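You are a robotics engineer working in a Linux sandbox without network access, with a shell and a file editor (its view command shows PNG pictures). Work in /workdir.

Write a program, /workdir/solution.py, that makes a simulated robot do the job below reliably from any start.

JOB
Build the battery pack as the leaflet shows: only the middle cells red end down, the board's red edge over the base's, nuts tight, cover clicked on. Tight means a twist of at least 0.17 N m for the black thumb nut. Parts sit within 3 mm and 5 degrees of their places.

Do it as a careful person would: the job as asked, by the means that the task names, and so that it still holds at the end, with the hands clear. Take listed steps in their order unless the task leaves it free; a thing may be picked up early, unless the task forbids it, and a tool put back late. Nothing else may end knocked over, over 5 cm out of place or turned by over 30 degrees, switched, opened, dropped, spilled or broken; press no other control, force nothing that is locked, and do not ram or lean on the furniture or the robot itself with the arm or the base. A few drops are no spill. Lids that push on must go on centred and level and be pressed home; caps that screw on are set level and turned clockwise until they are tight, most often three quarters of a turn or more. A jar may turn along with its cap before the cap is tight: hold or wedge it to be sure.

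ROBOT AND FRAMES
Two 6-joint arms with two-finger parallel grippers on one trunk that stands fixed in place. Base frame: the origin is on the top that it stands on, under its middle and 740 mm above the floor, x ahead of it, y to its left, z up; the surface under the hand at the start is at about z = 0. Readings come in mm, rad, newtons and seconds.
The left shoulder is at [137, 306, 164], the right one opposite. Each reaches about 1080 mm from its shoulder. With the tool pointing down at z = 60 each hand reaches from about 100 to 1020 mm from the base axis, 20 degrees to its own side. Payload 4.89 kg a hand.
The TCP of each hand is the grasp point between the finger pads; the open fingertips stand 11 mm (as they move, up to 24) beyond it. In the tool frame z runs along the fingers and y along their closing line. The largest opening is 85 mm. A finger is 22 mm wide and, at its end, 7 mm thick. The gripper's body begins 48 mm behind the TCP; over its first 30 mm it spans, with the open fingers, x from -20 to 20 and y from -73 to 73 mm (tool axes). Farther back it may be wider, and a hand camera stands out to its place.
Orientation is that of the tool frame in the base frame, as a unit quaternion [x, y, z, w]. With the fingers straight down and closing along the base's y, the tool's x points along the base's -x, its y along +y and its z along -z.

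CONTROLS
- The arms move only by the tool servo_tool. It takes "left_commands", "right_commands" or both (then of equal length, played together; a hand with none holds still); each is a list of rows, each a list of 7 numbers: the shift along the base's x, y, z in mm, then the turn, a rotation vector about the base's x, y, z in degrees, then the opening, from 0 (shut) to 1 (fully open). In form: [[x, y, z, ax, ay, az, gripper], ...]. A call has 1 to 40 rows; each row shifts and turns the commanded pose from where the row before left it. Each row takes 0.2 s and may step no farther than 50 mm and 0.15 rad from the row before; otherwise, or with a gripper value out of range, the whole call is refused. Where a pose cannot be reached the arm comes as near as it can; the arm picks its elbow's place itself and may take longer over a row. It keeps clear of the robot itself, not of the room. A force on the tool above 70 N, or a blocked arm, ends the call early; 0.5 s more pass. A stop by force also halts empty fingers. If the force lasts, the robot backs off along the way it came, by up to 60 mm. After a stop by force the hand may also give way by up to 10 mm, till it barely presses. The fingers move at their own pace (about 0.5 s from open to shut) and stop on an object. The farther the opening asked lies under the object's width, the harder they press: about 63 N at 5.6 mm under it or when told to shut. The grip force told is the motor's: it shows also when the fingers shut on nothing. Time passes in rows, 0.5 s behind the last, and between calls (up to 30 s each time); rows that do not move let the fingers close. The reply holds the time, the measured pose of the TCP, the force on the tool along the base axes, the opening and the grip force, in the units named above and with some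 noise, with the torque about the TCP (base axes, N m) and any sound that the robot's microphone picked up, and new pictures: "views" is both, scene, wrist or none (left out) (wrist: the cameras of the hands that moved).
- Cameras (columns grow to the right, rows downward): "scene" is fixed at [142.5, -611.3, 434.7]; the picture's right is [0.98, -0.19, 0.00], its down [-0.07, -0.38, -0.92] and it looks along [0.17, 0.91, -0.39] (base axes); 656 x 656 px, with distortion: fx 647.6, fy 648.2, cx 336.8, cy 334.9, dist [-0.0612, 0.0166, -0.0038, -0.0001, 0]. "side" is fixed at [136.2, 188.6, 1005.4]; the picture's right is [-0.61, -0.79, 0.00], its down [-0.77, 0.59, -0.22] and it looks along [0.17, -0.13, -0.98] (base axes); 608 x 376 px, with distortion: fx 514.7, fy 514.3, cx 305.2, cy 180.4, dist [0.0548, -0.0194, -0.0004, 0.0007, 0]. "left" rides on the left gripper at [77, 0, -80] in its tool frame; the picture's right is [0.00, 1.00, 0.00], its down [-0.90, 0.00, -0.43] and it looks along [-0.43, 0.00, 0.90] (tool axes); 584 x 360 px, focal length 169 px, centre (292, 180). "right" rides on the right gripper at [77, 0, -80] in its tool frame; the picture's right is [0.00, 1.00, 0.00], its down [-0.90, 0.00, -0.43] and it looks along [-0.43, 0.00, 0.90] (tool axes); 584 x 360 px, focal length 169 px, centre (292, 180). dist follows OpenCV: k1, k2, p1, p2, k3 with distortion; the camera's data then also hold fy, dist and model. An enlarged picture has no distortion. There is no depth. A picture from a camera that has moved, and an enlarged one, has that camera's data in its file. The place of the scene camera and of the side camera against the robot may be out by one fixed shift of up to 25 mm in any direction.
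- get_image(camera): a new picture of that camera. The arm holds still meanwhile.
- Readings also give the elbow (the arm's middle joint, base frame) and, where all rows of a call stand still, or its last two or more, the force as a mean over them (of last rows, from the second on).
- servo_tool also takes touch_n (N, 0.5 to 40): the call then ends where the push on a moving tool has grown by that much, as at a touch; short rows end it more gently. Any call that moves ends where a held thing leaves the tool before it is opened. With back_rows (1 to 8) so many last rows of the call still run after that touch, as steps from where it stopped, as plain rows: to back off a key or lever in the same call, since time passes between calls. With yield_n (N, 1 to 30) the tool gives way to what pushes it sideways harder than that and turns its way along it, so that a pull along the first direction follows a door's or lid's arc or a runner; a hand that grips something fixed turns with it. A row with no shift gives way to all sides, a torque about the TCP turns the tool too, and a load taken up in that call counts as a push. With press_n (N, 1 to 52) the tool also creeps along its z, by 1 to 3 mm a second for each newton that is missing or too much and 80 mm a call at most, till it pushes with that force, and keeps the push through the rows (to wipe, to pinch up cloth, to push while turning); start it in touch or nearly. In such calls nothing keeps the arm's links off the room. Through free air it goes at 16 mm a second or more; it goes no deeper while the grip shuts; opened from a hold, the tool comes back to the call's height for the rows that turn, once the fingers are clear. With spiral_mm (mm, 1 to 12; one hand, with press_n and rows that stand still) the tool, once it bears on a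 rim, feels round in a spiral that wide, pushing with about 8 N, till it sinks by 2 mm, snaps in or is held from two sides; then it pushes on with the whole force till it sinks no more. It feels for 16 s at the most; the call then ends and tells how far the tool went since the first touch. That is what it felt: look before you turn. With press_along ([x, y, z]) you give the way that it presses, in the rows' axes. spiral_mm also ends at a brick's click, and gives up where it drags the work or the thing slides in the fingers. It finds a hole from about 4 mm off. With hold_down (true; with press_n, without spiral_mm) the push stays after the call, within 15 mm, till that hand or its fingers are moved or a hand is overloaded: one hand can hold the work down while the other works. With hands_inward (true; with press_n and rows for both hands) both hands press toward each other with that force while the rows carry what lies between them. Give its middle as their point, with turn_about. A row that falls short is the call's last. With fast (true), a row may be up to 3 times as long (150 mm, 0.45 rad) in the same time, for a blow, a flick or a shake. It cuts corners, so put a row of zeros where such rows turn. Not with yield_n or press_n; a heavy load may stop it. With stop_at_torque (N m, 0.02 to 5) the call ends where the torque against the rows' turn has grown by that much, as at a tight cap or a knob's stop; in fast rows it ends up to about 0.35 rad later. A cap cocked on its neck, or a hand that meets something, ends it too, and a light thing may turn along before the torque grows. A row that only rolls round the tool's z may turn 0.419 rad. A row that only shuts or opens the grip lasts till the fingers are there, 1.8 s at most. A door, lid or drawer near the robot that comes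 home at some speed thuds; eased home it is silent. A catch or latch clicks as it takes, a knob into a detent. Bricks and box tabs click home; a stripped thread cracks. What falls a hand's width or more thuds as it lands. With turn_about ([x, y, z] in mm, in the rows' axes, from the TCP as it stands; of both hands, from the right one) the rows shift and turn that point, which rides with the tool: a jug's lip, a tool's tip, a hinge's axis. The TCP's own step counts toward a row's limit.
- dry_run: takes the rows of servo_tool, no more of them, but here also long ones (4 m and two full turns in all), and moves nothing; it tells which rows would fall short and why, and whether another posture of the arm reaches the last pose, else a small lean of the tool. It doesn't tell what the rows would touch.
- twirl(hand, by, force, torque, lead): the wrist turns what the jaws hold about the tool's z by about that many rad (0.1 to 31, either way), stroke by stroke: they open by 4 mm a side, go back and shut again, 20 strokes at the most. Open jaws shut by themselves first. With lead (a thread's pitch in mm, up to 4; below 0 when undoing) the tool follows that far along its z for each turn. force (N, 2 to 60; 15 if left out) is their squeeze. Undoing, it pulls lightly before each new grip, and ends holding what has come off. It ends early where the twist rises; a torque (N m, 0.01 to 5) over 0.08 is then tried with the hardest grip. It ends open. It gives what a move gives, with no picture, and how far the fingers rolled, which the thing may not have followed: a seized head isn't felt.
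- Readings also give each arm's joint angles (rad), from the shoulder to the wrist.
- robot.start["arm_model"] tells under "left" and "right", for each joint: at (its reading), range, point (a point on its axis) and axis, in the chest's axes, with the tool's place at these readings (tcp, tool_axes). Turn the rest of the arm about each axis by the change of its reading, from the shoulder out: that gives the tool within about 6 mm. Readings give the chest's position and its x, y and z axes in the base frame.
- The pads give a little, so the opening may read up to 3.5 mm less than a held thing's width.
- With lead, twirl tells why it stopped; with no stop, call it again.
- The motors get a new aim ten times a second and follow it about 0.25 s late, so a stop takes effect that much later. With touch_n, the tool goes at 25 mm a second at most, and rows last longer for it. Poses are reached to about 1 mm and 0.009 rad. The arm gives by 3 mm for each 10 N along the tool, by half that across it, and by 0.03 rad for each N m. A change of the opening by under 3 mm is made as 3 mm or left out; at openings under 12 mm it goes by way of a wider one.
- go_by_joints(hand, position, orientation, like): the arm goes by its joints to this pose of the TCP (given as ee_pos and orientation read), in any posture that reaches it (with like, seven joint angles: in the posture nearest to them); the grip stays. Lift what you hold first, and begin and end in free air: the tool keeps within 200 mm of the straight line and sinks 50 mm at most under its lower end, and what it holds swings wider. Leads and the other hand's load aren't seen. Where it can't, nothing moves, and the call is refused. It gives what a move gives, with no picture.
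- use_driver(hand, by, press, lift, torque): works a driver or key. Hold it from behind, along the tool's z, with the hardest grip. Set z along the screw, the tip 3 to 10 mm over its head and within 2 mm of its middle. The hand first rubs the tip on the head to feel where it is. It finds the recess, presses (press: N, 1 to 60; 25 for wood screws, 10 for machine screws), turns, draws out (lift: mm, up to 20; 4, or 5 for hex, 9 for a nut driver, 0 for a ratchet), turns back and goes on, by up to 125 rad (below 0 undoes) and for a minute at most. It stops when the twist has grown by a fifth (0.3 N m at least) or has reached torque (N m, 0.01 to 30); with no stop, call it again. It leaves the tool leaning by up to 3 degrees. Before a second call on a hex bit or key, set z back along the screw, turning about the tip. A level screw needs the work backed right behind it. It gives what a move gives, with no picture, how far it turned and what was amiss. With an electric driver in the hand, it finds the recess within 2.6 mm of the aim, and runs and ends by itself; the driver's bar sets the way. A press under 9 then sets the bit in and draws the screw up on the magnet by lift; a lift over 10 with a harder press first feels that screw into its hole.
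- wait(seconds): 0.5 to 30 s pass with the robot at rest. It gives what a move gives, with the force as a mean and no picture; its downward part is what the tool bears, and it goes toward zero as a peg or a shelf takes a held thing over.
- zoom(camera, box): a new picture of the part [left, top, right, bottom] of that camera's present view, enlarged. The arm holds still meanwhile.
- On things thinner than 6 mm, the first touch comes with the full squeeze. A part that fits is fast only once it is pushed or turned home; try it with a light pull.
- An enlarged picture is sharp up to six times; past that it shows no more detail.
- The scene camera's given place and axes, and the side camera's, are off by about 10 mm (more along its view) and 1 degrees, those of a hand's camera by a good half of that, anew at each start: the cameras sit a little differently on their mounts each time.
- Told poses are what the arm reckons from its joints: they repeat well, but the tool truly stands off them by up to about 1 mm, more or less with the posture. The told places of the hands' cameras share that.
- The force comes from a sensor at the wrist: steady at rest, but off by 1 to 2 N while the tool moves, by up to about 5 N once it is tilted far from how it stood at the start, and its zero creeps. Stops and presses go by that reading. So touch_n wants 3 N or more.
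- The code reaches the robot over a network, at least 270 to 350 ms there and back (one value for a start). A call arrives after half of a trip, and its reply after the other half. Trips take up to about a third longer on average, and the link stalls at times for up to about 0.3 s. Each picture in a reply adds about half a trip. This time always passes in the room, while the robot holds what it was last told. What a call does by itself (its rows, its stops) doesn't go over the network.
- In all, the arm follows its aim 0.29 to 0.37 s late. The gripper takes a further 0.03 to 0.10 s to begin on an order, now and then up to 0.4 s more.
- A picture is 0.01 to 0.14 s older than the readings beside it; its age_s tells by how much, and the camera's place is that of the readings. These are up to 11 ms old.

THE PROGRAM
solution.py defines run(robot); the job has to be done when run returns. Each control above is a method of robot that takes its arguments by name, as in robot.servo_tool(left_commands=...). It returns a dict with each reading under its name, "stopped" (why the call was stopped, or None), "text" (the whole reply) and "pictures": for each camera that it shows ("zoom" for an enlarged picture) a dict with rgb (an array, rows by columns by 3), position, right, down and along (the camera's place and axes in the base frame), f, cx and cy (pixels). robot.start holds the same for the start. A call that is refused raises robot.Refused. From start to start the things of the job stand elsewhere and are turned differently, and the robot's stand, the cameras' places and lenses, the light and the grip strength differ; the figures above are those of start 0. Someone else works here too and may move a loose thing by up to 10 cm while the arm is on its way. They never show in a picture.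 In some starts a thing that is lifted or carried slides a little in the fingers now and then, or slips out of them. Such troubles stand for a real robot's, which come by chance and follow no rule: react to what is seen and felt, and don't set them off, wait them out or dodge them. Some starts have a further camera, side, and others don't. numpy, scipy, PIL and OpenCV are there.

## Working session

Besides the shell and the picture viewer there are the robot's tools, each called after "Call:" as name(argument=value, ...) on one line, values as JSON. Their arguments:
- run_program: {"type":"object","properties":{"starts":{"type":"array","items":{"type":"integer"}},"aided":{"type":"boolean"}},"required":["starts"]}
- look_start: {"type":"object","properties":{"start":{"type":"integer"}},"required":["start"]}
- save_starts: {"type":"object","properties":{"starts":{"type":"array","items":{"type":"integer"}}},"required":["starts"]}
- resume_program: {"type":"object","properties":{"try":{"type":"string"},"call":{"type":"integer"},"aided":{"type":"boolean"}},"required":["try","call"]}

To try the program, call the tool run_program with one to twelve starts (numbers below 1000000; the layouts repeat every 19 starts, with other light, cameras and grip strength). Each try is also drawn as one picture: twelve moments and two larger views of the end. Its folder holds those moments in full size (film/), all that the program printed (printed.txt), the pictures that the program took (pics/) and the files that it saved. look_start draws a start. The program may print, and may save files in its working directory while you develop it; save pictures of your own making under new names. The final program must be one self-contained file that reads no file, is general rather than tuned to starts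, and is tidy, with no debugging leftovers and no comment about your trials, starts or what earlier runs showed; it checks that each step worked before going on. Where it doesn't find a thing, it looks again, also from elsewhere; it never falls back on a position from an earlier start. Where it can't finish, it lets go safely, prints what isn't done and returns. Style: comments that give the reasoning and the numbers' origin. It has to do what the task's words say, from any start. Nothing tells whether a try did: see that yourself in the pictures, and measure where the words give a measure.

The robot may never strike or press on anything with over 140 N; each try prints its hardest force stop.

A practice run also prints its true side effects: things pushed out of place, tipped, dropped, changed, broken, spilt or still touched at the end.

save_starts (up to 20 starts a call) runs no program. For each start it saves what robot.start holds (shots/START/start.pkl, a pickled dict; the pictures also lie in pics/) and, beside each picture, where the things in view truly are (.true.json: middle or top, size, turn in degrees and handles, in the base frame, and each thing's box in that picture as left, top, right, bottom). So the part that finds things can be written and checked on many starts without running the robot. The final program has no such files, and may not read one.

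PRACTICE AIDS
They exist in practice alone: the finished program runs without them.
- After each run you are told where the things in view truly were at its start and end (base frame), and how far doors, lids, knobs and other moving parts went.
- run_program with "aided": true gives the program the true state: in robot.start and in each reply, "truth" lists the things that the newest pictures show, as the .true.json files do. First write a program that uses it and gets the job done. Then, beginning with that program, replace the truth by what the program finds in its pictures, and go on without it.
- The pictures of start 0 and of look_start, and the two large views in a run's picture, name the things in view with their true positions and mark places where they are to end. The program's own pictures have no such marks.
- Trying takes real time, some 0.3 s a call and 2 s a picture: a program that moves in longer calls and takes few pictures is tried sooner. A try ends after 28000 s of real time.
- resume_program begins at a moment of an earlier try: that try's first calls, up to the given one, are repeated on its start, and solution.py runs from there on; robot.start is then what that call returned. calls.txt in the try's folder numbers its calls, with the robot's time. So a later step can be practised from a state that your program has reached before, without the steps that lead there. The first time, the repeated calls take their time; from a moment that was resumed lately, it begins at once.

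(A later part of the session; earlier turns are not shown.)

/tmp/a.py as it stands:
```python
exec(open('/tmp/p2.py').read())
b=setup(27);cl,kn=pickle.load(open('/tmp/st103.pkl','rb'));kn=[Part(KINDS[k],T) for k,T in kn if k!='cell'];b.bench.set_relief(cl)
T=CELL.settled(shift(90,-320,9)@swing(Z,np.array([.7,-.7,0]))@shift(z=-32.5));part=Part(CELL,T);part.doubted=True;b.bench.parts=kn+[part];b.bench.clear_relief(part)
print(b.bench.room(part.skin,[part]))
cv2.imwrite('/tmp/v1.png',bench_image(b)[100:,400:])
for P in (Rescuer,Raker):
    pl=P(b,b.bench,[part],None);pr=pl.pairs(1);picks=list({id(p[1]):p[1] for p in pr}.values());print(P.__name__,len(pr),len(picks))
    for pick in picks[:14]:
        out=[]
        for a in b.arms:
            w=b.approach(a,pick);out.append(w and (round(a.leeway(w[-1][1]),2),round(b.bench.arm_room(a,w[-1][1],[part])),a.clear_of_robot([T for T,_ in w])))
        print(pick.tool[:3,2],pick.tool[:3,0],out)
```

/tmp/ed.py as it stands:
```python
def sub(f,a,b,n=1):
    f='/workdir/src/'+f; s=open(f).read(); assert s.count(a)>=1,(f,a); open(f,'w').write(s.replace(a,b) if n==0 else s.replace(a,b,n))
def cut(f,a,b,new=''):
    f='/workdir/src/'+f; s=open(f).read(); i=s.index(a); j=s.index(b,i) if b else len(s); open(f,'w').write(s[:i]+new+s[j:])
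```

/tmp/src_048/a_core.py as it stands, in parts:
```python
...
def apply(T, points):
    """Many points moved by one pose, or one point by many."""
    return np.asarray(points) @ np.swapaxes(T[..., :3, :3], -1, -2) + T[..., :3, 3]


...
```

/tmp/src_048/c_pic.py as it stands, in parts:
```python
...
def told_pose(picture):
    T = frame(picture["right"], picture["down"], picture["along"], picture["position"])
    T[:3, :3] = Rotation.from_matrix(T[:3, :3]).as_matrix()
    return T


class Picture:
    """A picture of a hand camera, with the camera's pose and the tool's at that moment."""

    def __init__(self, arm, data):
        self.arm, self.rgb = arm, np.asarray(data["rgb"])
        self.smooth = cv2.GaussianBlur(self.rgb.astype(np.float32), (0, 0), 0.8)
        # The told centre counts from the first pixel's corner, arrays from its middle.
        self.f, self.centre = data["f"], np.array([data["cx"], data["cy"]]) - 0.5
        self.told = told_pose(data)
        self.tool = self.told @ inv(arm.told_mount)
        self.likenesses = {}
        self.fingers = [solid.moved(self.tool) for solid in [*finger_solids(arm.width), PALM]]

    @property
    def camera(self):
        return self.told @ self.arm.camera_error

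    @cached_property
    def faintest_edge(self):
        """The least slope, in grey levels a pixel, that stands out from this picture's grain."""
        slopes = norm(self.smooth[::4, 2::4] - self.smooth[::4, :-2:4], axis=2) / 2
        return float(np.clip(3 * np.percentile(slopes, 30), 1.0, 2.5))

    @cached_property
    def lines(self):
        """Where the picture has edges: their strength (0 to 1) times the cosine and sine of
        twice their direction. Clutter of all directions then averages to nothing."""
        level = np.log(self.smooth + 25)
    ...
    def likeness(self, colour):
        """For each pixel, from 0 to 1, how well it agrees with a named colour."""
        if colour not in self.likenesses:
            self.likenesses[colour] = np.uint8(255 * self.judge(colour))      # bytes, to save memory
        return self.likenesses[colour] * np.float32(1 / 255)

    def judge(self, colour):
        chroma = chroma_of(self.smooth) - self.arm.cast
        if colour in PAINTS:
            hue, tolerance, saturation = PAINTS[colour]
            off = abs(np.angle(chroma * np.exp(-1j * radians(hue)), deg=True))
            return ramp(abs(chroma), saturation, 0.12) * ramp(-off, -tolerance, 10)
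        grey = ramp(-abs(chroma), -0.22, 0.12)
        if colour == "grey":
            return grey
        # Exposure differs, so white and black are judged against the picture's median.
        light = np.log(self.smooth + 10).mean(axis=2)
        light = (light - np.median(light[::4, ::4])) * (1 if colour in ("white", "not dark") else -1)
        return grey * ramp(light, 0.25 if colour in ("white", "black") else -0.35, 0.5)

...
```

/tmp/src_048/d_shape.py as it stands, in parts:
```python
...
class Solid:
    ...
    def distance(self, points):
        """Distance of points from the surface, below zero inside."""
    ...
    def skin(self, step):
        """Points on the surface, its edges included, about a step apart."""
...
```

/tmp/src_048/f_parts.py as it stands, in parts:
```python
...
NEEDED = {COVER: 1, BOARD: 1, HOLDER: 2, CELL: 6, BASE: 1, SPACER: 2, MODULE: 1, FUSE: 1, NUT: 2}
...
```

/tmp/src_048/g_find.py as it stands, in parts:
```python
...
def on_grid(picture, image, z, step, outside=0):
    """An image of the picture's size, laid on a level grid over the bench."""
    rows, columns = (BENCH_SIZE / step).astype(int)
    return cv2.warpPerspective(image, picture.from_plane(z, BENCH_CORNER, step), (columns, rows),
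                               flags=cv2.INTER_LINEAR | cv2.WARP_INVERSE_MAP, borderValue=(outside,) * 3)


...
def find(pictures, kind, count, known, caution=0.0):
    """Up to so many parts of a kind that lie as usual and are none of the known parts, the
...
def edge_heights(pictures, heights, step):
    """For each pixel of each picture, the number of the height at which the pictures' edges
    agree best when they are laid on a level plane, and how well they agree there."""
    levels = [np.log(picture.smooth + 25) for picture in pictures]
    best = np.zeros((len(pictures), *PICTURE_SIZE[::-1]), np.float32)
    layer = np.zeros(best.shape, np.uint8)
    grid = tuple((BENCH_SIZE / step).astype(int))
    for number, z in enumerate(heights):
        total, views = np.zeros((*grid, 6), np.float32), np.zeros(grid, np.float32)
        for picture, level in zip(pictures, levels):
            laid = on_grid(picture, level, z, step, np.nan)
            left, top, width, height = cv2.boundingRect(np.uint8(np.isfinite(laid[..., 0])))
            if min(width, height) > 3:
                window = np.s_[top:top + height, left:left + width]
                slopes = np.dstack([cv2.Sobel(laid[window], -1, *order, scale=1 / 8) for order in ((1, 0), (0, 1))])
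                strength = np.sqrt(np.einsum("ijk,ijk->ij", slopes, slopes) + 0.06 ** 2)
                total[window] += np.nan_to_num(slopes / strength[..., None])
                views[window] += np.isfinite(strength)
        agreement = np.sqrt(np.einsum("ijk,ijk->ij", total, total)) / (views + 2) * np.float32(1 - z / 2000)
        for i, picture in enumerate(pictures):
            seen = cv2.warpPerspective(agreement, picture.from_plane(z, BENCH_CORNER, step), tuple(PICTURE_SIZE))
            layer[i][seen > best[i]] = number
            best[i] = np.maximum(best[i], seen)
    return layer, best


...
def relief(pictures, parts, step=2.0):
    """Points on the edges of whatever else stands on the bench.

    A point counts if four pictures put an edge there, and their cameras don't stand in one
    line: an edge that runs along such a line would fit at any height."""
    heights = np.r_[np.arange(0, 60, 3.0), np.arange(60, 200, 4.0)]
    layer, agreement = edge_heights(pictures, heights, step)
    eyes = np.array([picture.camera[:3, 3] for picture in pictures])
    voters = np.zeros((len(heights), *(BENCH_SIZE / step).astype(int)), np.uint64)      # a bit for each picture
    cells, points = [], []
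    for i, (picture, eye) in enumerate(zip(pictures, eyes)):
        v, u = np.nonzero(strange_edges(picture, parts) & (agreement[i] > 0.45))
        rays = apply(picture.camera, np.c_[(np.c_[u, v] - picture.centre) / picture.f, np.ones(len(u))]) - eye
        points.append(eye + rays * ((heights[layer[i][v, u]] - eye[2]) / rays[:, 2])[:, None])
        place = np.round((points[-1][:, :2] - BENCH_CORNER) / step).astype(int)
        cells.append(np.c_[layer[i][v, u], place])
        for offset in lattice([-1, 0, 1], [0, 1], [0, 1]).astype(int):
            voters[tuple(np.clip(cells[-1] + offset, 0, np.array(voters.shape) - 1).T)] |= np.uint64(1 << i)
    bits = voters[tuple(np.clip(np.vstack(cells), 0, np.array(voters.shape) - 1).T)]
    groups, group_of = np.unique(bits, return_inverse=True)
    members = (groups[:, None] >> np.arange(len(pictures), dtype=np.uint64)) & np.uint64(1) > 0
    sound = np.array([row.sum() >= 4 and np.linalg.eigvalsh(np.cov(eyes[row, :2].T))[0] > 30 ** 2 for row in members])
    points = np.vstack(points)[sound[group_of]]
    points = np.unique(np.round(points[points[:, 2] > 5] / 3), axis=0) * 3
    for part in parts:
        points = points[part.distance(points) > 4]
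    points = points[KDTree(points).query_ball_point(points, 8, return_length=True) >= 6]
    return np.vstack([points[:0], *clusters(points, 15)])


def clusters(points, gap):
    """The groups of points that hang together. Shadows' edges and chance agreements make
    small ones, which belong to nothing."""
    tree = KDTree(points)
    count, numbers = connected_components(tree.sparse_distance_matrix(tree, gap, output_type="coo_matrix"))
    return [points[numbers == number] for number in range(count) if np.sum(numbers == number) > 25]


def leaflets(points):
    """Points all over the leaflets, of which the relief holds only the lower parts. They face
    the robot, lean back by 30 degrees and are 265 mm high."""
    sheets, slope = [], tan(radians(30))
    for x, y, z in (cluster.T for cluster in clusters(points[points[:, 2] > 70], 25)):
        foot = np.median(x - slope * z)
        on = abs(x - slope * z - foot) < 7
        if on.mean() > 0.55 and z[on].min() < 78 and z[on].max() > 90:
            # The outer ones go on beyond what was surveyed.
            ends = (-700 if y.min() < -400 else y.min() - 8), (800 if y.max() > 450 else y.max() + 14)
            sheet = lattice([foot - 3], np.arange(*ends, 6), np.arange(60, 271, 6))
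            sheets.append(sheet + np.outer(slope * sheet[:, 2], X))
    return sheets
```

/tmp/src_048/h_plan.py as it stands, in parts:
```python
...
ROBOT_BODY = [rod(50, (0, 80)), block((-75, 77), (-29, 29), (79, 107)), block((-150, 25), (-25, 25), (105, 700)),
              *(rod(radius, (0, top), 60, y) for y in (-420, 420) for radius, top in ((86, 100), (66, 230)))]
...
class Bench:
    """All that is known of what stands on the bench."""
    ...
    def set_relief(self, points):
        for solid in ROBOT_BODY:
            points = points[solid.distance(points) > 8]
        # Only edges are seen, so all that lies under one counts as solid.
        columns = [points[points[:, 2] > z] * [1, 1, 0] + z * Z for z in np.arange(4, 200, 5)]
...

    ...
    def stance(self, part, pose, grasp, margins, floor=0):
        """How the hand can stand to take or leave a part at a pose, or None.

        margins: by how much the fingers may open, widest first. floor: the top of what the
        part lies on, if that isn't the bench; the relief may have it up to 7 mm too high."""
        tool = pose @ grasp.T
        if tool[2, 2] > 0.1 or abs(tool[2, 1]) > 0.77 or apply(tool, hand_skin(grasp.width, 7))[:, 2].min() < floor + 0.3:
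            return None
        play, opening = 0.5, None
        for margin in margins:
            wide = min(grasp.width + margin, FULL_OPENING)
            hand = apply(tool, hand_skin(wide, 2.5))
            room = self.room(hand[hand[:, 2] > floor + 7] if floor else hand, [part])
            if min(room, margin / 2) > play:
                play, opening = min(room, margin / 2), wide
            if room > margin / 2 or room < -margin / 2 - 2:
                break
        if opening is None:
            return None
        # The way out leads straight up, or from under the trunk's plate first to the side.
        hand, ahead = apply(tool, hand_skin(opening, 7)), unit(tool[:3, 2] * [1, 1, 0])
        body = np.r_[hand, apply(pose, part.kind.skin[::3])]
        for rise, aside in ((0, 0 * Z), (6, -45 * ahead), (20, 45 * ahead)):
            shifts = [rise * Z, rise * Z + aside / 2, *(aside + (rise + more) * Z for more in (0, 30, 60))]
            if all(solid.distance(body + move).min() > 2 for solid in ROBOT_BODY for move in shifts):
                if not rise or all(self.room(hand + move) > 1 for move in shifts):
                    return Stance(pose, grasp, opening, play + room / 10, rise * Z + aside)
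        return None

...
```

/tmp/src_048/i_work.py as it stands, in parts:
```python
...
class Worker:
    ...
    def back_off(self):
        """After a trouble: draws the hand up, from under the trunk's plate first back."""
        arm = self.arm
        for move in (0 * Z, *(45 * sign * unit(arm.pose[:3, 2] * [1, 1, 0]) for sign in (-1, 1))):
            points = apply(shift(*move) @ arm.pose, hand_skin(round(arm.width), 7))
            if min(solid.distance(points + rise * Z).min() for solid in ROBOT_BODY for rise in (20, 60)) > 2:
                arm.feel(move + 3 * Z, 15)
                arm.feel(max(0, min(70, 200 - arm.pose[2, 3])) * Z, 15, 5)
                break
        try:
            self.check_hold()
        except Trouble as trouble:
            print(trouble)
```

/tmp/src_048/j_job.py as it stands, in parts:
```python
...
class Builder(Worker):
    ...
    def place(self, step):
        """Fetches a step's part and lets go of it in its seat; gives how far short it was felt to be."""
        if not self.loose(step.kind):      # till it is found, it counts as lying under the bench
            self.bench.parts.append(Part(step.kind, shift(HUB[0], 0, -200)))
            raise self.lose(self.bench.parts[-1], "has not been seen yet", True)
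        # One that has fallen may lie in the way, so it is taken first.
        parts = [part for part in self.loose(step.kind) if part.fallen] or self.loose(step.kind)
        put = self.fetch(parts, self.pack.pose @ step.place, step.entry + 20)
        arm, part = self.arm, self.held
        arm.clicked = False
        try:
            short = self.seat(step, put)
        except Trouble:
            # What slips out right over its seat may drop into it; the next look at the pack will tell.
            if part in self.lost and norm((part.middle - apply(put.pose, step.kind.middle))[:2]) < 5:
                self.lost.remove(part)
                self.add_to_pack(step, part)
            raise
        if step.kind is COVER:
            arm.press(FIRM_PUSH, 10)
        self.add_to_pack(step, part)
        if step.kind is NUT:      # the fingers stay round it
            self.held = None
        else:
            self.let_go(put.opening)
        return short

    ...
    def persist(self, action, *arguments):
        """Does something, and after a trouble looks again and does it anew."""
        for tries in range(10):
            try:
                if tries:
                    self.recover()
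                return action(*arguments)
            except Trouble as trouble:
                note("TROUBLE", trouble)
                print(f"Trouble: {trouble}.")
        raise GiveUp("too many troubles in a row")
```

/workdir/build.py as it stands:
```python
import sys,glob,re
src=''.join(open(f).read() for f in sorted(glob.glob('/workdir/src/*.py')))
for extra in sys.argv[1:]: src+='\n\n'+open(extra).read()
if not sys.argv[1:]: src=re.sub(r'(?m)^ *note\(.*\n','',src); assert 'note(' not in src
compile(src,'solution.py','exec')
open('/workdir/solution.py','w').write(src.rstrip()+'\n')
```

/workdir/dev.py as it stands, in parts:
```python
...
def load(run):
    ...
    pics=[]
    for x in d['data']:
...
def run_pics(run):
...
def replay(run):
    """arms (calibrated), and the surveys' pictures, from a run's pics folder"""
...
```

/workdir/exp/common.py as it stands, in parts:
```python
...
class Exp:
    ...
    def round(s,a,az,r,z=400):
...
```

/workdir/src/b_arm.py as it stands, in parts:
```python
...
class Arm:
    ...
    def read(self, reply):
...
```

View /tmp/v1.png

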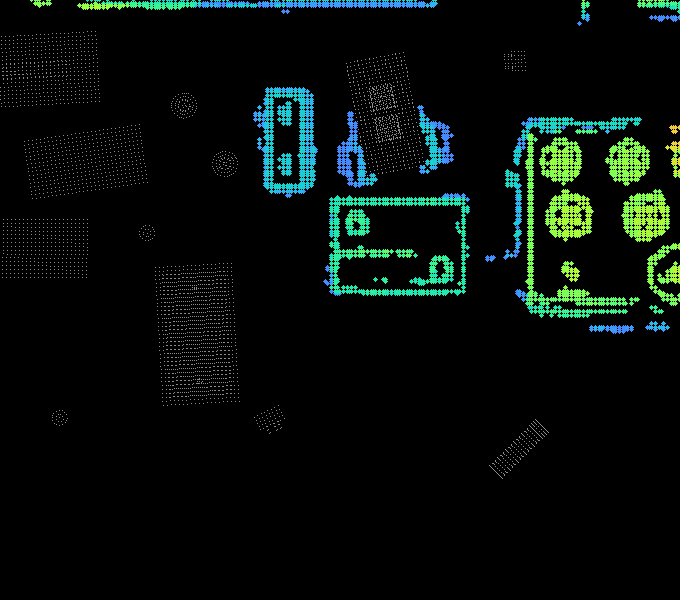

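```bash
cd /workdir && export OMP_NUM_THREADS=1; python - <<'EOF'
exec(open('/tmp/ed.py').read())
cut('h_plan.py','''        body = np.r_[hand, apply(pose, part.kind.skin[::3])]
        for rise''','''                if not rise or all''','''        load = apply(pose, part.kind.skin[::3])
        gaps = [(solid, points, least) for solid in ROBOT_BODY
                for points, least in ((hand, 2), (load, min(2, solid.distance(load).min() - 0.5)))]
        for rise, aside in ((0, 0 * Z), (6, -45 * ahead), (20, 45 * ahead)):
            shifts = [rise * Z, rise * Z + aside / 2, *(aside + (rise + more) * Z for more in (0, 30, 60))]
            if all(solid.distance(points + move).min() > least for solid, points, least in gaps for move in shifts):
''')
EOF
python - < /tmp/a.py | sed 's/np.float64//g'; grep -n "smooth\|\.lines\|likeness" src/*.py | cut -c1-110 | grep -v "^src/c_pic"
```

```text
-1.1807764299446717
Rescuer 12 2
[ 0.58 -0.58 -0.57] [ 0.41 -0.41  0.82] [((0.18), 11, True), ((0.38), -28, False)]
[ 0.45 -0.45 -0.77] [ 0.54 -0.54  0.64] [((0.05), -3, True), ((0.47), -5, False)]
Raker 106 12
[-0.37 -0.21 -0.91] [ 0.78  0.45 -0.42] [((0.04), 6, False), (0.66, 11, False)]
[-0.21 -0.37 -0.91] [ 0.45  0.78 -0.42] [((0.05), 3, False), (0.7, 11, True)]
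[-0.   -0.42 -0.91] [-0.    0.91 -0.42] [((0.03), -4, False), (0.74, 11, True)]
[ 0.21 -0.37 -0.91] [-0.45  0.78 -0.42] [None, (0.74, 11, False)]
[-0.66 -0.38 -0.64] [-0.56 -0.32  0.77] [((0.21), 11, False), (0.39, 11, True)]
[-0.66 -0.38 -0.64] [ 0.56  0.32 -0.77] [((0.01), 11, False), (0.39, 11, True)]
[-0.38 -0.66 -0.64] [-0.32 -0.56  0.77] [((0.25), 11, True), (0.52, -8, True)]
[-0.38 -0.66 -0.64] [ 0.32  0.56 -0.77] [((0.11), 11, True), (0.52, -8, True)]
[ 0.   -0.77 -0.64] [-0.   -0.64  0.77] [((0.23), 11, True), ((0.06), -34, True)]
[ 0.   -0.77 -0.64] [ 0.    0.64 -0.77] [((0.23), 11, True), (0.72, -34, True)]
[ 0.38 -0.66 -0.64] [ 0.32 -0.56  0.77] [((0.17), 11, True), ((0.14), -21, False)]
[ 0.38 -0.66 -0.64] [-0.32  0.56 -0.77] [((0.17), 11, True), (0.7, -21, False)]
src/e_fit.py:39:    found = sample(picture.lines if lines is None else lines, picture.project(apply(T, local[f
src/e_fit.py:44:    return cv2.GaussianBlur(picture.lines, (0, 0), blur_mm * picture.f / norm(point - picture.
src/e_fit.py:81:        profile = sum(sample(self.picture.smooth, lines + side * along[:, None], cv2.BORDER_RE
src/e_fit.py:183:    scores = [sample(picture.likeness(loosely.get(colour, colour)), picture.project(points[se
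src/g_find.py:17:    return np.max([picture.likeness(colour) for colour in kind.paints], axis=0)
src/g_find.py:81:            rivals = [picture.likeness(other) for other in colours if other != colour]
src/g_find.py:82:            image = picture.likeness(colour) - (np.max(rivals, axis=0) * 0.6 if rivals else 0
src/g_find.py:217:    looks = sample(picture.smooth, picture.project(np.array(places)[:, seen]))
src/g_find.py:248:    levels = [np.log(picture.smooth + 25) for picture in pictures]
```

```bash
cd /workdir && export OMP_NUM_THREADS=1; python - <<'EOF'
exec(open('/tmp/ed.py').read())
sub('c_pic.py','''    """A picture of a hand camera, with the camera's pose and the tool's at that moment."""
''','''    """A picture of a hand camera, with the camera's pose and the tool's at that moment.

    What is worked out from it is large, so it is kept only for the pictures used last."""
''')
sub('c_pic.py','''        self.smooth = cv2.GaussianBlur(self.rgb.astype(np.float32), (0, 0), 0.8)
''','')
sub('c_pic.py','''        self.likenesses = {}
''','')
sub('c_pic.py','''    @cached_property
    def faintest_edge''','''    @property
    @lru_cache(6)
    def smooth(self):
        return cv2.GaussianBlur(self.rgb.astype(np.float32), (0, 0), 0.8)

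    @cached_property
    def faintest_edge''')
sub('c_pic.py','''    @cached_property
    def lines''','''    @property
    @lru_cache(6)
    def lines''')
cut('c_pic.py','''        if colour not in self.likenesses''','''    def judge(''','''        return self.likeness_in_bytes(colour) * np.float32(1 / 255)

    @lru_cache(140)
    def likeness_in_bytes(self, colour):
        return np.uint8(255 * self.judge(colour))

''')
sub('g_find.py','levels = [np.log(picture.smooth + 25) for picture in pictures]','levels = [np.float16(np.log((picture.smooth + 25) / 100)) for picture in pictures]')
sub('g_find.py','on_grid(picture, level, z, step, np.nan)','on_grid(picture, np.float32(level), z, step, np.nan)')
cut('g_find.py','''    tree = KDTree(points)
    count, numbers''','''def leaflets''','''    cells, cell_of = np.unique(np.round(points / 6), axis=0, return_inverse=True)
    tree = KDTree(6 * cells)
    count, numbers = connected_components(tree.sparse_distance_matrix(tree, gap, output_type="coo_matrix"))
    groups = (points[numbers[cell_of.ravel()] == number] for number in range(count))
    return [group for group in groups if len(group) > 25]


''')
EOF
cat > /tmp/a.py <<'EOF'
import resource,time
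exec(open('dev.py').read())
rss=lambda:resource.getrusage(0).ru_maxrss//1024
print(rss());arms,pics=replay('048_start103');print(len(pics),sum(p.second for p in pics),rss());t=time.time()
parts=[]
for K,c in NEEDED.items(): parts+=find([p for p in pics if not p.second],K,c,parts)
print(len(parts),rss(),time.time()-t)
eh=edge_heights
def edge_heights(*a): r=eh(*a);print('eh',rss());return r
cl=relief([p for p in pics if not p.second],parts);print(rss(),len(cl),time.time()-t)
b=Bench();b.set_relief(cl);print(rss(),len(b.columns.data),len(leaflets(cl)));print(clusters(cl[:0],15))
EOF
python - < /tmp/a.py; cat /sys/kernel/mm/transparent_hugepage/enabled; cat runs/048_start104/printed.txt
```

```text
99
31 0 177
17 200 17.143707990646362
eh 281
363 16891 27.880250453948975
363 89765 3
[]
always [madvise] never
Trouble: the right arm did not get through: stopped in row 6 (right hand): the held thing left the tool; the commanded pose is now the measured one.
the holder has slipped out
Trouble: the fingers met something by the nut.
The pack is built.
```

```bash
cd /workdir && export OMP_NUM_THREADS=1; sed -i 's/np\.uint64/np.uint32/g; s/# a bit for each picture/# a bit for each of a survey'"'"'s pictures/' src/g_find.py; cat > /tmp/a.py <<'EOF'
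exec(open('dev.py').read())
arms,pics=replay('048_start104');fs=run_pics('048_start104')
calls=[l.split() for l in open('runs/048_start104/calls.txt')];z=[c for c in calls if c[3]=='zoom']
ims=[]
for f,c in zip(fs,z):
    T=told_pose(json.load(open(f+'.json')))@inv(arms[0].told_mount)
    if 590<int(c[0])<960: print(c[0],c[1],f.split('/')[-1][:-5],T[:3,3].round().astype(int).tolist(),end='; ')
t=[float(c[1]) for c in calls];print()
print(' '.join(f"{c[3][0] if c[3][0]!='s' else ''}{b-a:.1f}" for c,a,b in list(zip(calls[1:],t,t[1:]))[640:870]))
EOF
python - < /tmp/a.py
```

```text
591 953.2 646 [229, 90, 146]; 592 953.9 647 [229, 90, 146]; 698 1175.1 757 [229, 87, 169]; 708 1187.7 767 [359, 198, 87]; 711 1192.1 770 [358, 198, 44]; 719 1205.3 778 [336, 134, 86]; 726 1221.5 786 [337, 134, 87]; 733 1229.4 793 [340, 140, 88]; 737 1235.5 797 [339, 140, 42]; 745 1249.0 805 [207, 178, 151]; 748 1253.4 808 [207, 178, 151]; 749 1254.0 809 [207, 178, 151]; 821 1428.4 884 [206, 180, 189]; 884 1544.0 948 [206, 180, 169]; 891 1557.8 955 [248, -136, 83]; 894 1562.6 958 [247, -138, 36]; 902 1581.3 966 [237, 134, 252]; 905 1586.1 970 [237, 135, 143]; 913 1600.3 978 [238, 136, 116]; 921 1616.1 986 [235, 136, 167]; 939 1655.3 1004 [223, 153, 183]; 950 1672.6 1016 [147, -49, 82]; 953 1677.3 1019 [147, -47, 41]; 
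6.2 1.8 1.4 1.6 4.1 1.6 1.4 2.7 1.8 1.5 1.6 1.7 1.6 2.2 2.0 2.2 2.2 1.4 1.7 1.6 1.6 2.2 2.0 2.2 2.0 2.1 1.4 1.6 1.6 1.6 2.6 2.0 2.3 1.8 2.2 1.4 1.7 1.6 1.6 2.4 2.0 2.2 1.9 2.2 1.4 1.6 1.6 1.6 2.5 1.4 2.2 2.0 2.0 2.2 1.4 2.6 z0.5 d3.7 d0.7 d0.7 d1.0 d0.5 1.4 d0.5 d0.4 3.2 z0.5 2.3 1.6 z0.5 2.7 1.9 1.5 1.8 2.2 d0.5 2.2 z0.4 2.9 1.6 3.9 3.3 1.4 2.6 z0.5 d1.6 d0.5 1.4 d0.5 d0.4 3.0 z0.5 2.4 1.6 1.6 z0.5 2.4 2.0 1.4 1.8 2.2 d0.5 2.8 z0.4 d1.9 2.0 z0.5 z0.6 2.1 1.6 1.6 1.6 2.9 17.6 1.9 d0.4 d0.5 1.4 1.6 2.0 1.6 2.0 5.2 1.8 1.4 1.6 4.0 1.6 2.0 4.9 2.0 1.4 1.6 4.0 1.6 2.0 4.9 1.8 1.4 1.6 4.0 1.6 1.6 2.0 5.8 1.9 1.4 1.6 4.0 1.6 1.6 1.6 1.6 2.0 4.9 1.8 1.8 1.6 4.0 1.7 1.9 4.5 1.8 2.2 1.6 4.0 1.6 1.6 2.0 3.3 1.8 1.8 1.7 1.5 1.7 2.1 1.2 1.6 4.2 z0.6 d1.7 2.0 1.7 1.6 1.6 3.0 d0.4 d0.5 1.2 1.6 1.4 1.6 2.6 2.0 2.0 2.2 1.4 1.6 1.4 1.6 2.7 2.0 2.2 2.2 1.4 1.6 1.6 1.7 2.4 2.2 2.2 1.8 2.3 1.4 1.6 1.7 1.6 2.4 2.0 2.2 1.8 2.3 1.6 1.6 1.6 1.7 2.4 2.0 2.2 2.3
```

```bash
cd /workdir && python - <<'EOF'
exec(open('/tmp/ed.py').read())
sub('j_job.py','''        except Trouble:
            # What slips''','''        except Trouble:
            self.back_off()
            # What slips''')
sub('i_work.py','''            print(trouble)
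''','''            print(f"Trouble: {trouble}.")
''')
EOF
echo '{"keep":1}' > cfg.json; python build.py exp/devrun.py
```

```text
(no output)
```

Call:
run_program(starts=[100,101,102,103,104,105,106,107])

```text
start 100: the program ran to its end; ended at 1977 s after 1117 calls; force stops 0; side effects: none; picture: runs/049_start100/film.png
truly, at the start (base frame, mm): battery pack base middle [173.0, 218.0, 44.0], turned 46.0 degrees; cell holder middle [233.0, 414.0, 9.0], turned 65.0 degrees; cell holder middle [363.0, 395.0, 9.0], turned -90.0 degrees; teal cell middle [270.0, 50.0, 38.0], turned 90.0 degrees; teal cell middle [270.0, 92.0, 38.0], turned 160.0 degrees; teal cell middle [188.0, 36.0, 32.0], turned 144.0 degrees; teal cell middle [316.0, 92.0, 38.0], turned -60.0 degrees; teal cell middle [316.0, 8.0, 38.0], turned 10.0 degrees; teal cell middle [316.0, 50.0, 38.0], turned 80.0 degrees; blue spacer middle [308.0, 378.0, 15.0], turned 87.0 degrees; blue spacer middle [363.0, -48.0, 15.0], turned 160.0 degrees; green contact board middle [406.0, 67.0, 21.0], turned -78.0 degrees; black thumb nut middle [307.0, 154.0, 8.0], turned -77.0 degrees; black thumb nut middle [368.0, 243.0, 8.0], turned 67.0 degrees; yellow blade fuse middle [492.0, 133.0, 3.0], turned 17.0 degrees; purple balance module middle [132.0, 89.0, 7.0], turned 80.0 degrees
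truly, at the end (base frame, mm): battery pack base middle [200.0, 241.0, 44.0], turned 49.0 degrees; cell holder middle [200.0, 240.0, 23.0], turned 49.0 degrees; cell holder middle [200.0, 240.0, 70.0], turned -132.0 degrees; teal cell middle [171.0, 234.0, 46.0], turned 107.0 degrees; teal cell middle [187.0, 252.0, 46.0], turned 156.0 degrees; teal cell middle [202.0, 270.0, 46.0], turned 140.0 degrees; teal cell middle [197.0, 211.0, 46.0], turned -55.0 degrees; teal cell middle [213.0, 229.0, 46.0], turned -2.0 degrees; teal cell middle [229.0, 246.0, 46.0], turned 84.0 degrees; blue spacer middle [169.0, 205.0, 46.0], turned 127.0 degrees; blue spacer middle [231.0, 276.0, 46.0], turned 86.0 degrees; green contact board middle [200.0, 241.0, 86.0], turned 48.0 degrees; black thumb nut middle [169.0, 206.0, 89.0], turned -115.0 degrees; black thumb nut middle [231.0, 276.0, 89.0], turned -17.0 degrees; yellow blade fuse middle [211.0, 253.0, 95.0], turned -132.0 degrees; purple balance module middle [190.0, 229.0, 96.0], turned -132.0 degrees
BUILT
calls 1117 sim 1977 wall 2977

start 101: the program ran to its end; ended at 1985 s after 1131 calls; force stops 0; side effects: none; picture: runs/049_start101/film.png
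truly, at the start (base frame, mm): battery pack base middle [225.0, 55.0, 44.0], turned 2.0 degrees; cell holder middle [248.0, 303.0, 9.0], turned -105.0 degrees; cell holder middle [340.0, 172.0, 9.0], turned -92.0 degrees; teal cell middle [270.0, -100.0, 38.0], turned 90.0 degrees; teal cell middle [270.0, -58.0, 38.0], turned 160.0 degrees; teal cell middle [84.0, -60.0, 32.0], turned -10.0 degrees; teal cell middle [316.0, -58.0, 38.0], turned -60.0 degrees; teal cell middle [316.0, -142.0, 38.0], turned 10.0 degrees; teal cell middle [316.0, -100.0, 38.0], turned 80.0 degrees; blue spacer middle [153.0, 139.0, 15.0], turned -36.0 degrees; blue spacer middle [328.0, 263.0, 15.0], turned 90.0 degrees; green contact board middle [472.0, -135.0, 7.0], turned -88.0 degrees; black thumb nut middle [424.0, 81.0, 8.0], turned -130.0 degrees; black thumb nut middle [480.0, 96.0, 8.0], turned -99.0 degrees; yellow blade fuse middle [365.0, -36.0, 3.0], turned 4.0 degrees; purple balance module middle [471.0, 144.0, 7.0], turned 146.0 degrees
truly, at the end (base frame, mm): battery pack base middle [266.0, 62.0, 44.0], turned -22.0 degrees; cell holder middle [266.0, 61.0, 70.0], turned -22.0 degrees; cell holder middle [266.0, 62.0, 23.0], turned -22.0 degrees; teal cell middle [250.0, 87.0, 46.0], turned 75.0 degrees; teal cell middle [259.0, 45.0, 46.0], turned 133.0 degrees; teal cell middle [295.0, 68.0, 46.0], turned -9.0 degrees; teal cell middle [237.0, 54.0, 46.0], turned -77.0 degrees; teal cell middle [273.0, 77.0, 46.0], turned 39.0 degrees; teal cell middle [281.0, 36.0, 46.0], turned 77.0 degrees; blue spacer middle [222.0, 79.0, 46.0], turned 90.0 degrees; green contact board middle [266.0, 61.0, 86.0], turned -22.0 degrees; black thumb nut middle [222.0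, 79.0, 89.0], turned 160.0 degrees; black thumb nut middle [309.0, 44.0, 89.0], turned -154.0 degrees; yellow blade fuse middle [281.0, 55.0, 95.0], turned -22.0 degrees; purple balance module middle [251.0, 67.0, 96.0], turned 158.0 degrees; orange pack cover middle [266.0, 62.0, 73.0], turned -22.0 degrees
BUILT
calls 1131 sim 1985 wall 2901

start 102: the program ran to its end; ended at 1897 s after 1063 calls; force stops 0; side effects: none; picture: runs/049_start102/film.png
truly, at the start (base frame, mm): battery pack base middle [141.0, 26.0, 44.0], turned -141.0 degrees; cell holder middle [189.0, 277.0, 9.0], turned 175.0 degrees; cell holder middle [277.0, 168.0, 9.0], turned 90.0 degrees; teal cell middle [234.0, -178.0, 38.0], turned 94.0 degrees; teal cell middle [231.0, -136.0, 38.0], turned 164.0 degrees; teal cell middle [237.0, -220.0, 38.0], turned -126.0 degrees; teal cell middle [261.0, -45.0, 32.0], turned 98.0 degrees; teal cell middle [283.0, -216.0, 38.0], turned 14.0 degrees; teal cell middle [280.0, -174.0, 38.0], turned 84.0 degrees; blue spacer middle [123.0, -106.0, 15.0], turned -23.0 degrees; blue spacer middle [268.0, -8.0, 15.0], turned 149.0 degrees; green contact board middle [419.0, -90.0, 14.0], turned 105.0 degrees; black thumb nut middle [339.0, 84.0, 8.0], turned 94.0 degrees; black thumb nut middle [400.0, 97.0, 8.0], turned 175.0 degrees; yellow blade fuse middle [409.0, -264.0, 3.0], turned -101.0 degrees; purple balance module middle [167.0, -214.0, 7.0], turned 88.0 degrees
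truly, at the end (base frame, mm): battery pack base middle [178.0, 34.0, 44.0], turned -146.0 degrees; cell holder middle [178.0, 34.0, 23.0], turned -147.0 degrees; cell holder middle [178.0, 34.0, 70.0], turned 34.0 degrees; teal cell middle [168.0, 6.0, 46.0], turned 117.0 degrees; teal cell middle [168.0, 49.0, 46.0], turned 135.0 degrees; teal cell middle [208.0, 33.0, 46.0], turned -105.0 degrees; teal cell middle [148.0, 35.0, 46.0], turned 102.0 degrees; teal cell middle [188.0, 20.0, 46.0], turned -7.0 degrees; teal cell middle [188.0, 62.0, 46.0], turned 78.0 degrees; blue spacer middle [217.0, 61.0, 46.0], turned -16.0 degrees; blue spacer middle [139.0, 8.0, 46.0], turned 161.0 degrees; green contact board middle [177.0, 34.0, 86.0], turned -146.0 degrees; black thumb nut middle [217.0, 60.0, 89.0], turned 37.0 degrees; black thumb nut middle [139.0, 8.0, 89.0], turned 133.0 degrees; yellow blade fuse middle [164.0, 26.0, 95.0], turned 34.0 degrees; purple balance module middle [191.0, 43.0, 96.0], turned 34.0 degrees
BUILT
calls 1063 sim 1897 wall 3018

start 103: the program ran to its end; ended at 1724 s after 1020 calls; force stops 0; side effects: none; picture: runs/049_start103/film.png
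truly, at the start (base frame, mm): battery pack base middle [205.0, 2.0, 44.0], turned -177.0 degrees; cell holder middle [291.0, 170.0, 9.0], turned -90.0 degrees; cell holder middle [378.0, 113.0, 9.0], turned 98.0 degrees; teal cell middle [270.0, -200.0, 38.0], turned 90.0 degrees; teal cell middle [270.0, -158.0, 38.0], turned 160.0 degrees; teal cell middle [265.0, -290.0, 32.0], turned 160.0 degrees; teal cell middle [334.0, -26.0, 32.0], turned 180.0 degrees; teal cell middle [316.0, -242.0, 38.0], turned 10.0 degrees; teal cell middle [316.0, -200.0, 38.0], turned 80.0 degrees; blue spacer middle [121.0, 139.0, 15.0], turned -143.0 degrees; blue spacer middle [306.0, 52.0, 15.0], turned -99.0 degrees; green contact board middle [426.0, -186.0, 17.0], turned 10.0 degrees; black thumb nut middle [433.0, 15.0, 8.0], turned -111.0 degrees; black thumb nut middle [376.0, -26.0, 8.0], turned 91.0 degrees; yellow blade fuse middle [478.0, -315.0, 3.0], turned 92.0 degrees; purple balance module middle [118.0, -72.0, 7.0], turned 65.0 degrees
truly, at the end (base frame, mm): battery pack base middle [201.0, 4.0, 44.0], turned 180.0 degrees; cell holder middle [201.0, 4.0, 23.0], turned 180.0 degrees; cell holder middle [201.0, 4.0, 70.0], turned 0.0 degrees; teal cell middle [176.0, -13.0, 46.0], turned 101.0 degrees; teal cell middle [200.0, -13.0, 46.0], turned 123.0 degrees; teal cell middle [176.0, 22.0, 46.0], turned 149.0 degrees; teal cell middle [225.0, 22.0, 46.0], turned 176.0 degrees; teal cell middle [201.0, 22.0, 46.0], turned -33.0 degrees; teal cell middle [224.0, -13.0, 46.0], turned 82.0 degrees; blue spacer middle [154.0, 5.0, 46.0], turned -135.0 degrees; blue spacer middle [248.0, 4.0, 46.0], turned -94.0 degrees; green contact board middle [200.0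, 4.0, 86.0], turned 180.0 degrees; black thumb nut middle [248.0, 4.0, 89.0], turned 171.0 degrees; black thumb nut middle [154.0, 4.0, 89.0], turned 80.0 degrees; yellow blade fuse middle [184.0, 4.0, 95.0], turned 0.0 degrees; purple balance module middle [216.0, 3.0, 96.0], turned 0.0 degrees
BUILT
calls 1020 sim 1724 wall 2689

start 104: the program ran to its end; ended at 1707 s after 1042 calls; force stops 0; side effects: none; picture: runs/049_start104/film.png
truly, at the start (base frame, mm): battery pack base middle [216.0, 135.0, 44.0], turned 102.0 degrees; cell holder middle [54.0, 175.0, 9.0], turned 33.0 degrees; cell holder middle [262.0, 313.0, 9.0], turned 75.0 degrees; teal cell middle [293.0, -102.0, 38.0], turned 88.0 degrees; teal cell middle [295.0, -60.0, 38.0], turned 158.0 degrees; teal cell middle [171.0, -190.0, 32.0], turned -11.0 degrees; teal cell middle [341.0, -61.0, 38.0], turned -62.0 degrees; teal cell middle [337.0, -145.0, 38.0], turned 8.0 degrees; teal cell middle [339.0, -103.0, 38.0], turned 78.0 degrees; blue spacer middle [369.0, -206.0, 15.0], turned -177.0 degrees; blue spacer middle [200.0, -37.0, 15.0], turned -21.0 degrees; green contact board middle [433.0, -97.0, 21.0], turned -101.0 degrees; black thumb nut middle [362.0, 202.0, 8.0], turned -72.0 degrees; black thumb nut middle [347.0, 104.0, 8.0], turned 126.0 degrees; yellow blade fuse middle [233.0, -132.0, 3.0], turned 156.0 degrees; purple balance module middle [149.0, -50.0, 7.0], turned -38.0 degrees
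truly, at the end (base frame, mm): battery pack base middle [215.0, 137.0, 44.0], turned 100.0 degrees; cell holder middle [215.0, 137.0, 23.0], turned 100.0 degrees; cell holder middle [216.0, 137.0, 70.0], turned 100.0 degrees; teal cell middle [237.0, 116.0, 46.0], turned 84.0 degrees; teal cell middle [233.0, 140.0, 46.0], turned 136.0 degrees; teal cell middle [228.0, 163.0, 46.0], turned -53.0 degrees; teal cell middle [202.0, 110.0, 46.0], turned -48.0 degrees; teal cell middle [198.0, 133.0, 46.0], turned 3.0 degrees; teal cell middle [194.0, 157.0, 46.0], turned 71.0 degrees; blue spacer middle [207.0, 184.0, 46.0], turned 157.0 degrees; blue spacer middle [224.0, 91.0, 46.0], turned -32.0 degrees; green contact board middle [216.0, 137.0, 86.0], turned 100.0 degrees; black thumb nut middle [207.0, 183.0, 89.0], turned -114.0 degrees; black thumb nut middle [224.0, 91.0, 89.0], turned 57.0 degrees; yellow blade fuse middle [213.0, 153.0, 95.0], turned -80.0 degrees; purple balance module middle [219.0, 121.0, 96.0], turned -80.0 degrees
Trouble: the right arm did not get through: stopped in row 4 (right hand): the held thing left the tool; the commanded pose is now the measured one.
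Trouble: the cell has slipped out.
BUILT
calls 1042 sim 1706 wall 2575

start 105: the program ran to its end; ended at 1785 s after 1024 calls; force stops 0; side effects: none; picture: runs/049_start105/film.png
truly, at the start (base frame, mm): battery pack base middle [233.0, 75.0, 44.0], turned -90.0 degrees; cell holder middle [73.0, 256.0, 9.0], turned -3.0 degrees; cell holder middle [216.0, 230.0, 9.0], turned -59.0 degrees; teal cell middle [181.0, -94.0, 38.0], turned 98.0 degrees; teal cell middle [175.0, -52.0, 38.0], turned 168.0 degrees; teal cell middle [285.0, -141.0, 32.0], turned -173.0 degrees; teal cell middle [256.0, -45.0, 32.0], turned 1.0 degrees; teal cell middle [233.0, -129.0, 38.0], turned 18.0 degrees; teal cell middle [227.0, -87.0, 38.0], turned 88.0 degrees; blue spacer middle [138.0, 122.0, 15.0], turned -173.0 degrees; blue spacer middle [366.0, 80.0, 15.0], turned -61.0 degrees; green contact board middle [423.0, -167.0, 7.0], turned -96.0 degrees; black thumb nut middle [321.0, 138.0, 8.0], turned 16.0 degrees; black thumb nut middle [328.0, 203.0, 8.0], turned 172.0 degrees; yellow blade fuse middle [94.0, 63.0, 3.0], turned -142.0 degrees; purple balance module middle [445.0, -67.0, 7.0], turned -28.0 degrees
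truly, at the end (base frame, mm): battery pack base middle [229.0, 71.0, 44.0], turned -91.0 degrees; cell holder middle [229.0, 71.0, 70.0], turned -91.0 degrees; cell holder middle [229.0, 72.0, 23.0], turned -91.0 degrees; teal cell middle [211.0, 48.0, 46.0], turned 95.0 degrees; teal cell middle [246.0, 71.0, 46.0], turned -179.0 degrees; teal cell middle [247.0, 95.0, 46.0], turned -163.0 degrees; teal cell middle [212.0, 96.0, 46.0], turned -4.0 degrees; teal cell middle [211.0, 72.0, 46.0], turned -9.0 degrees; teal cell middle [246.0, 47.0, 46.0], turned 92.0 degrees; blue spacer middle [228.0, 25.0, 46.0], turned 173.0 degrees; blue spacer middle [230.0, 118.0, 46.0], turned -57.0 degrees; green contact board middle [228.0, 71.0, 86.0], turned -91.0 degrees; black thumb nut middle [230.0, 118.0, 89.0], turned -116.0 degrees; black thumb nut middle [228.0, 24.0, 89.0], turned 147.0 degrees; yellow blade fuse middle [228.0, 55.0, 95.0], turned -91.0 degrees; purple balance module middle [229.0, 87.0, 96.0], turned 89.0 degrees
Trouble: the nut is not where it was.
BUILT
calls 1024 sim 1784 wall 2740

start 106: the program ran to its end; ended at 2253 s after 1175 calls; force stops 0; side effects: none; picture: runs/049_start106/film.png
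truly, at the start (base frame, mm): battery pack base middle [234.0, 222.0, 44.0], turned -92.0 degrees; cell holder middle [46.0, 235.0, 9.0], turned 175.0 degrees; cell holder middle [296.0, 422.0, 9.0], turned -74.0 degrees; teal cell middle [220.0, 50.0, 38.0], turned 90.0 degrees; teal cell middle [220.0, 92.0, 38.0], turned 160.0 degrees; teal cell middle [125.0, -8.0, 32.0], turned -147.0 degrees; teal cell middle [397.0, 230.0, 32.0], turned 50.0 degrees; teal cell middle [266.0, 8.0, 38.0], turned 10.0 degrees; teal cell middle [266.0, 50.0, 38.0], turned 80.0 degrees; blue spacer middle [353.0, 229.0, 15.0], turned 5.0 degrees; blue spacer middle [151.0, 210.0, 15.0], turned -94.0 degrees; green contact board middle [378.0, -14.0, 18.0], turned 166.0 degrees; black thumb nut middle [345.0, 279.0, 8.0], turned 151.0 degrees; black thumb nut middle [447.0, 273.0, 8.0], turned -112.0 degrees; yellow blade fuse middle [418.0, 100.0, 3.0], turned 34.0 degrees; purple balance module middle [69.0, 122.0, 7.0], turned 162.0 degrees
truly, at the end (base frame, mm): battery pack base middle [237.0, 226.0, 44.0], turned -93.0 degrees; cell holder middle [237.0, 226.0, 23.0], turned 87.0 degrees; cell holder middle [237.0, 226.0, 70.0], turned -93.0 degrees; teal cell middle [256.0, 249.0, 46.0], turned 138.0 degrees; teal cell middle [220.0, 227.0, 46.0], turned 146.0 degrees; teal cell middle [253.0, 201.0, 46.0], turned -89.0 degrees; teal cell middle [221.0, 251.0, 46.0], turned 66.0 degrees; teal cell middle [255.0, 226.0, 46.0], turned 8.0 degrees; teal cell middle [218.0, 203.0, 46.0], turned 73.0 degrees; blue spacer middle [239.0, 273.0, 46.0], turned 2.0 degrees; blue spacer middle [234.0, 179.0, 46.0], turned -63.0 degrees; green contact board middle [237.0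, 225.0, 86.0], turned -93.0 degrees; black thumb nut middle [239.0, 273.0, 89.0], turned 95.0 degrees; black thumb nut middle [234.0, 179.0, 89.0], turned -159.0 degrees; yellow blade fuse middle [236.0, 209.0, 95.0], turned -93.0 degrees; orange pack cover middle [237.0, 226.0, 73.0], turned 87.0 degrees
BUILT
calls 1175 sim 2253 wall 3345

start 107: the program ran to its end; ended at 1835 s after 1034 calls; force stops 0; side effects: none; picture: runs/049_start107/film.png
truly, at the start (base frame, mm): battery pack base middle [232.0, 101.0, 44.0], turned 89.0 degrees; cell holder middle [71.0, 200.0, 9.0], turned 112.0 degrees; cell holder middle [235.0, 303.0, 9.0], turned -90.0 degrees; teal cell middle [220.0, -50.0, 38.0], turned 90.0 degrees; teal cell middle [220.0, -8.0, 38.0], turned 160.0 degrees; teal cell middle [78.0, -2.0, 32.0], turned -146.0 degrees; teal cell middle [266.0, -8.0, 38.0], turned -60.0 degrees; teal cell middle [266.0, -92.0, 38.0], turned 10.0 degrees; teal cell middle [266.0, -50.0, 38.0], turned 80.0 degrees; blue spacer middle [156.0, 150.0, 15.0], turned -57.0 degrees; blue spacer middle [141.0, 29.0, 15.0], turned 53.0 degrees; green contact board middle [400.0, -4.0, 17.0], turned -1.0 degrees; black thumb nut middle [427.0, 82.0, 8.0], turned 103.0 degrees; black thumb nut middle [311.0, 175.0, 8.0], turned 41.0 degrees; yellow blade fuse middle [330.0, 245.0, 3.0], turned -87.0 degrees; purple balance module middle [371.0, -146.0, 7.0], turned 106.0 degrees
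truly, at the end (base frame, mm): battery pack base middle [232.0, 102.0, 44.0], turned 89.0 degrees; cell holder middle [233.0, 102.0, 70.0], turned 89.0 degrees; cell holder middle [232.0, 102.0, 23.0], turned -91.0 degrees; teal cell middle [250.0, 125.0, 46.0], turned 98.0 degrees; teal cell middle [215.0, 102.0, 46.0], turned 174.0 degrees; teal cell middle [215.0, 126.0, 46.0], turned -152.0 degrees; teal cell middle [214.0, 78.0, 46.0], turned -50.0 degrees; teal cell middle [250.0, 102.0, 46.0], turned -13.0 degrees; teal cell middle [249.0, 78.0, 46.0], turned 76.0 degrees; blue spacer middle [233.0, 149.0, 46.0], turned 2.0 degrees; green contact board middle [232.0, 102.0, 86.0], turned 89.0 degrees; black thumb nut middle [233.0, 149.0, 89.0], turned 90.0 degrees; black thumb nut middle [232.0, 55.0, 89.0], turned 3.0 degrees; yellow blade fuse middle [233.0, 118.0, 95.0], turned -91.0 degrees; purple balance module middle [232.0, 86.0, 96.0], turned -91.0 degrees; orange pack cover middle [232.0, 102.0, 73.0], turned -91.0 degrees
BUILT
calls 1034 sim 1834 wall 2774
```

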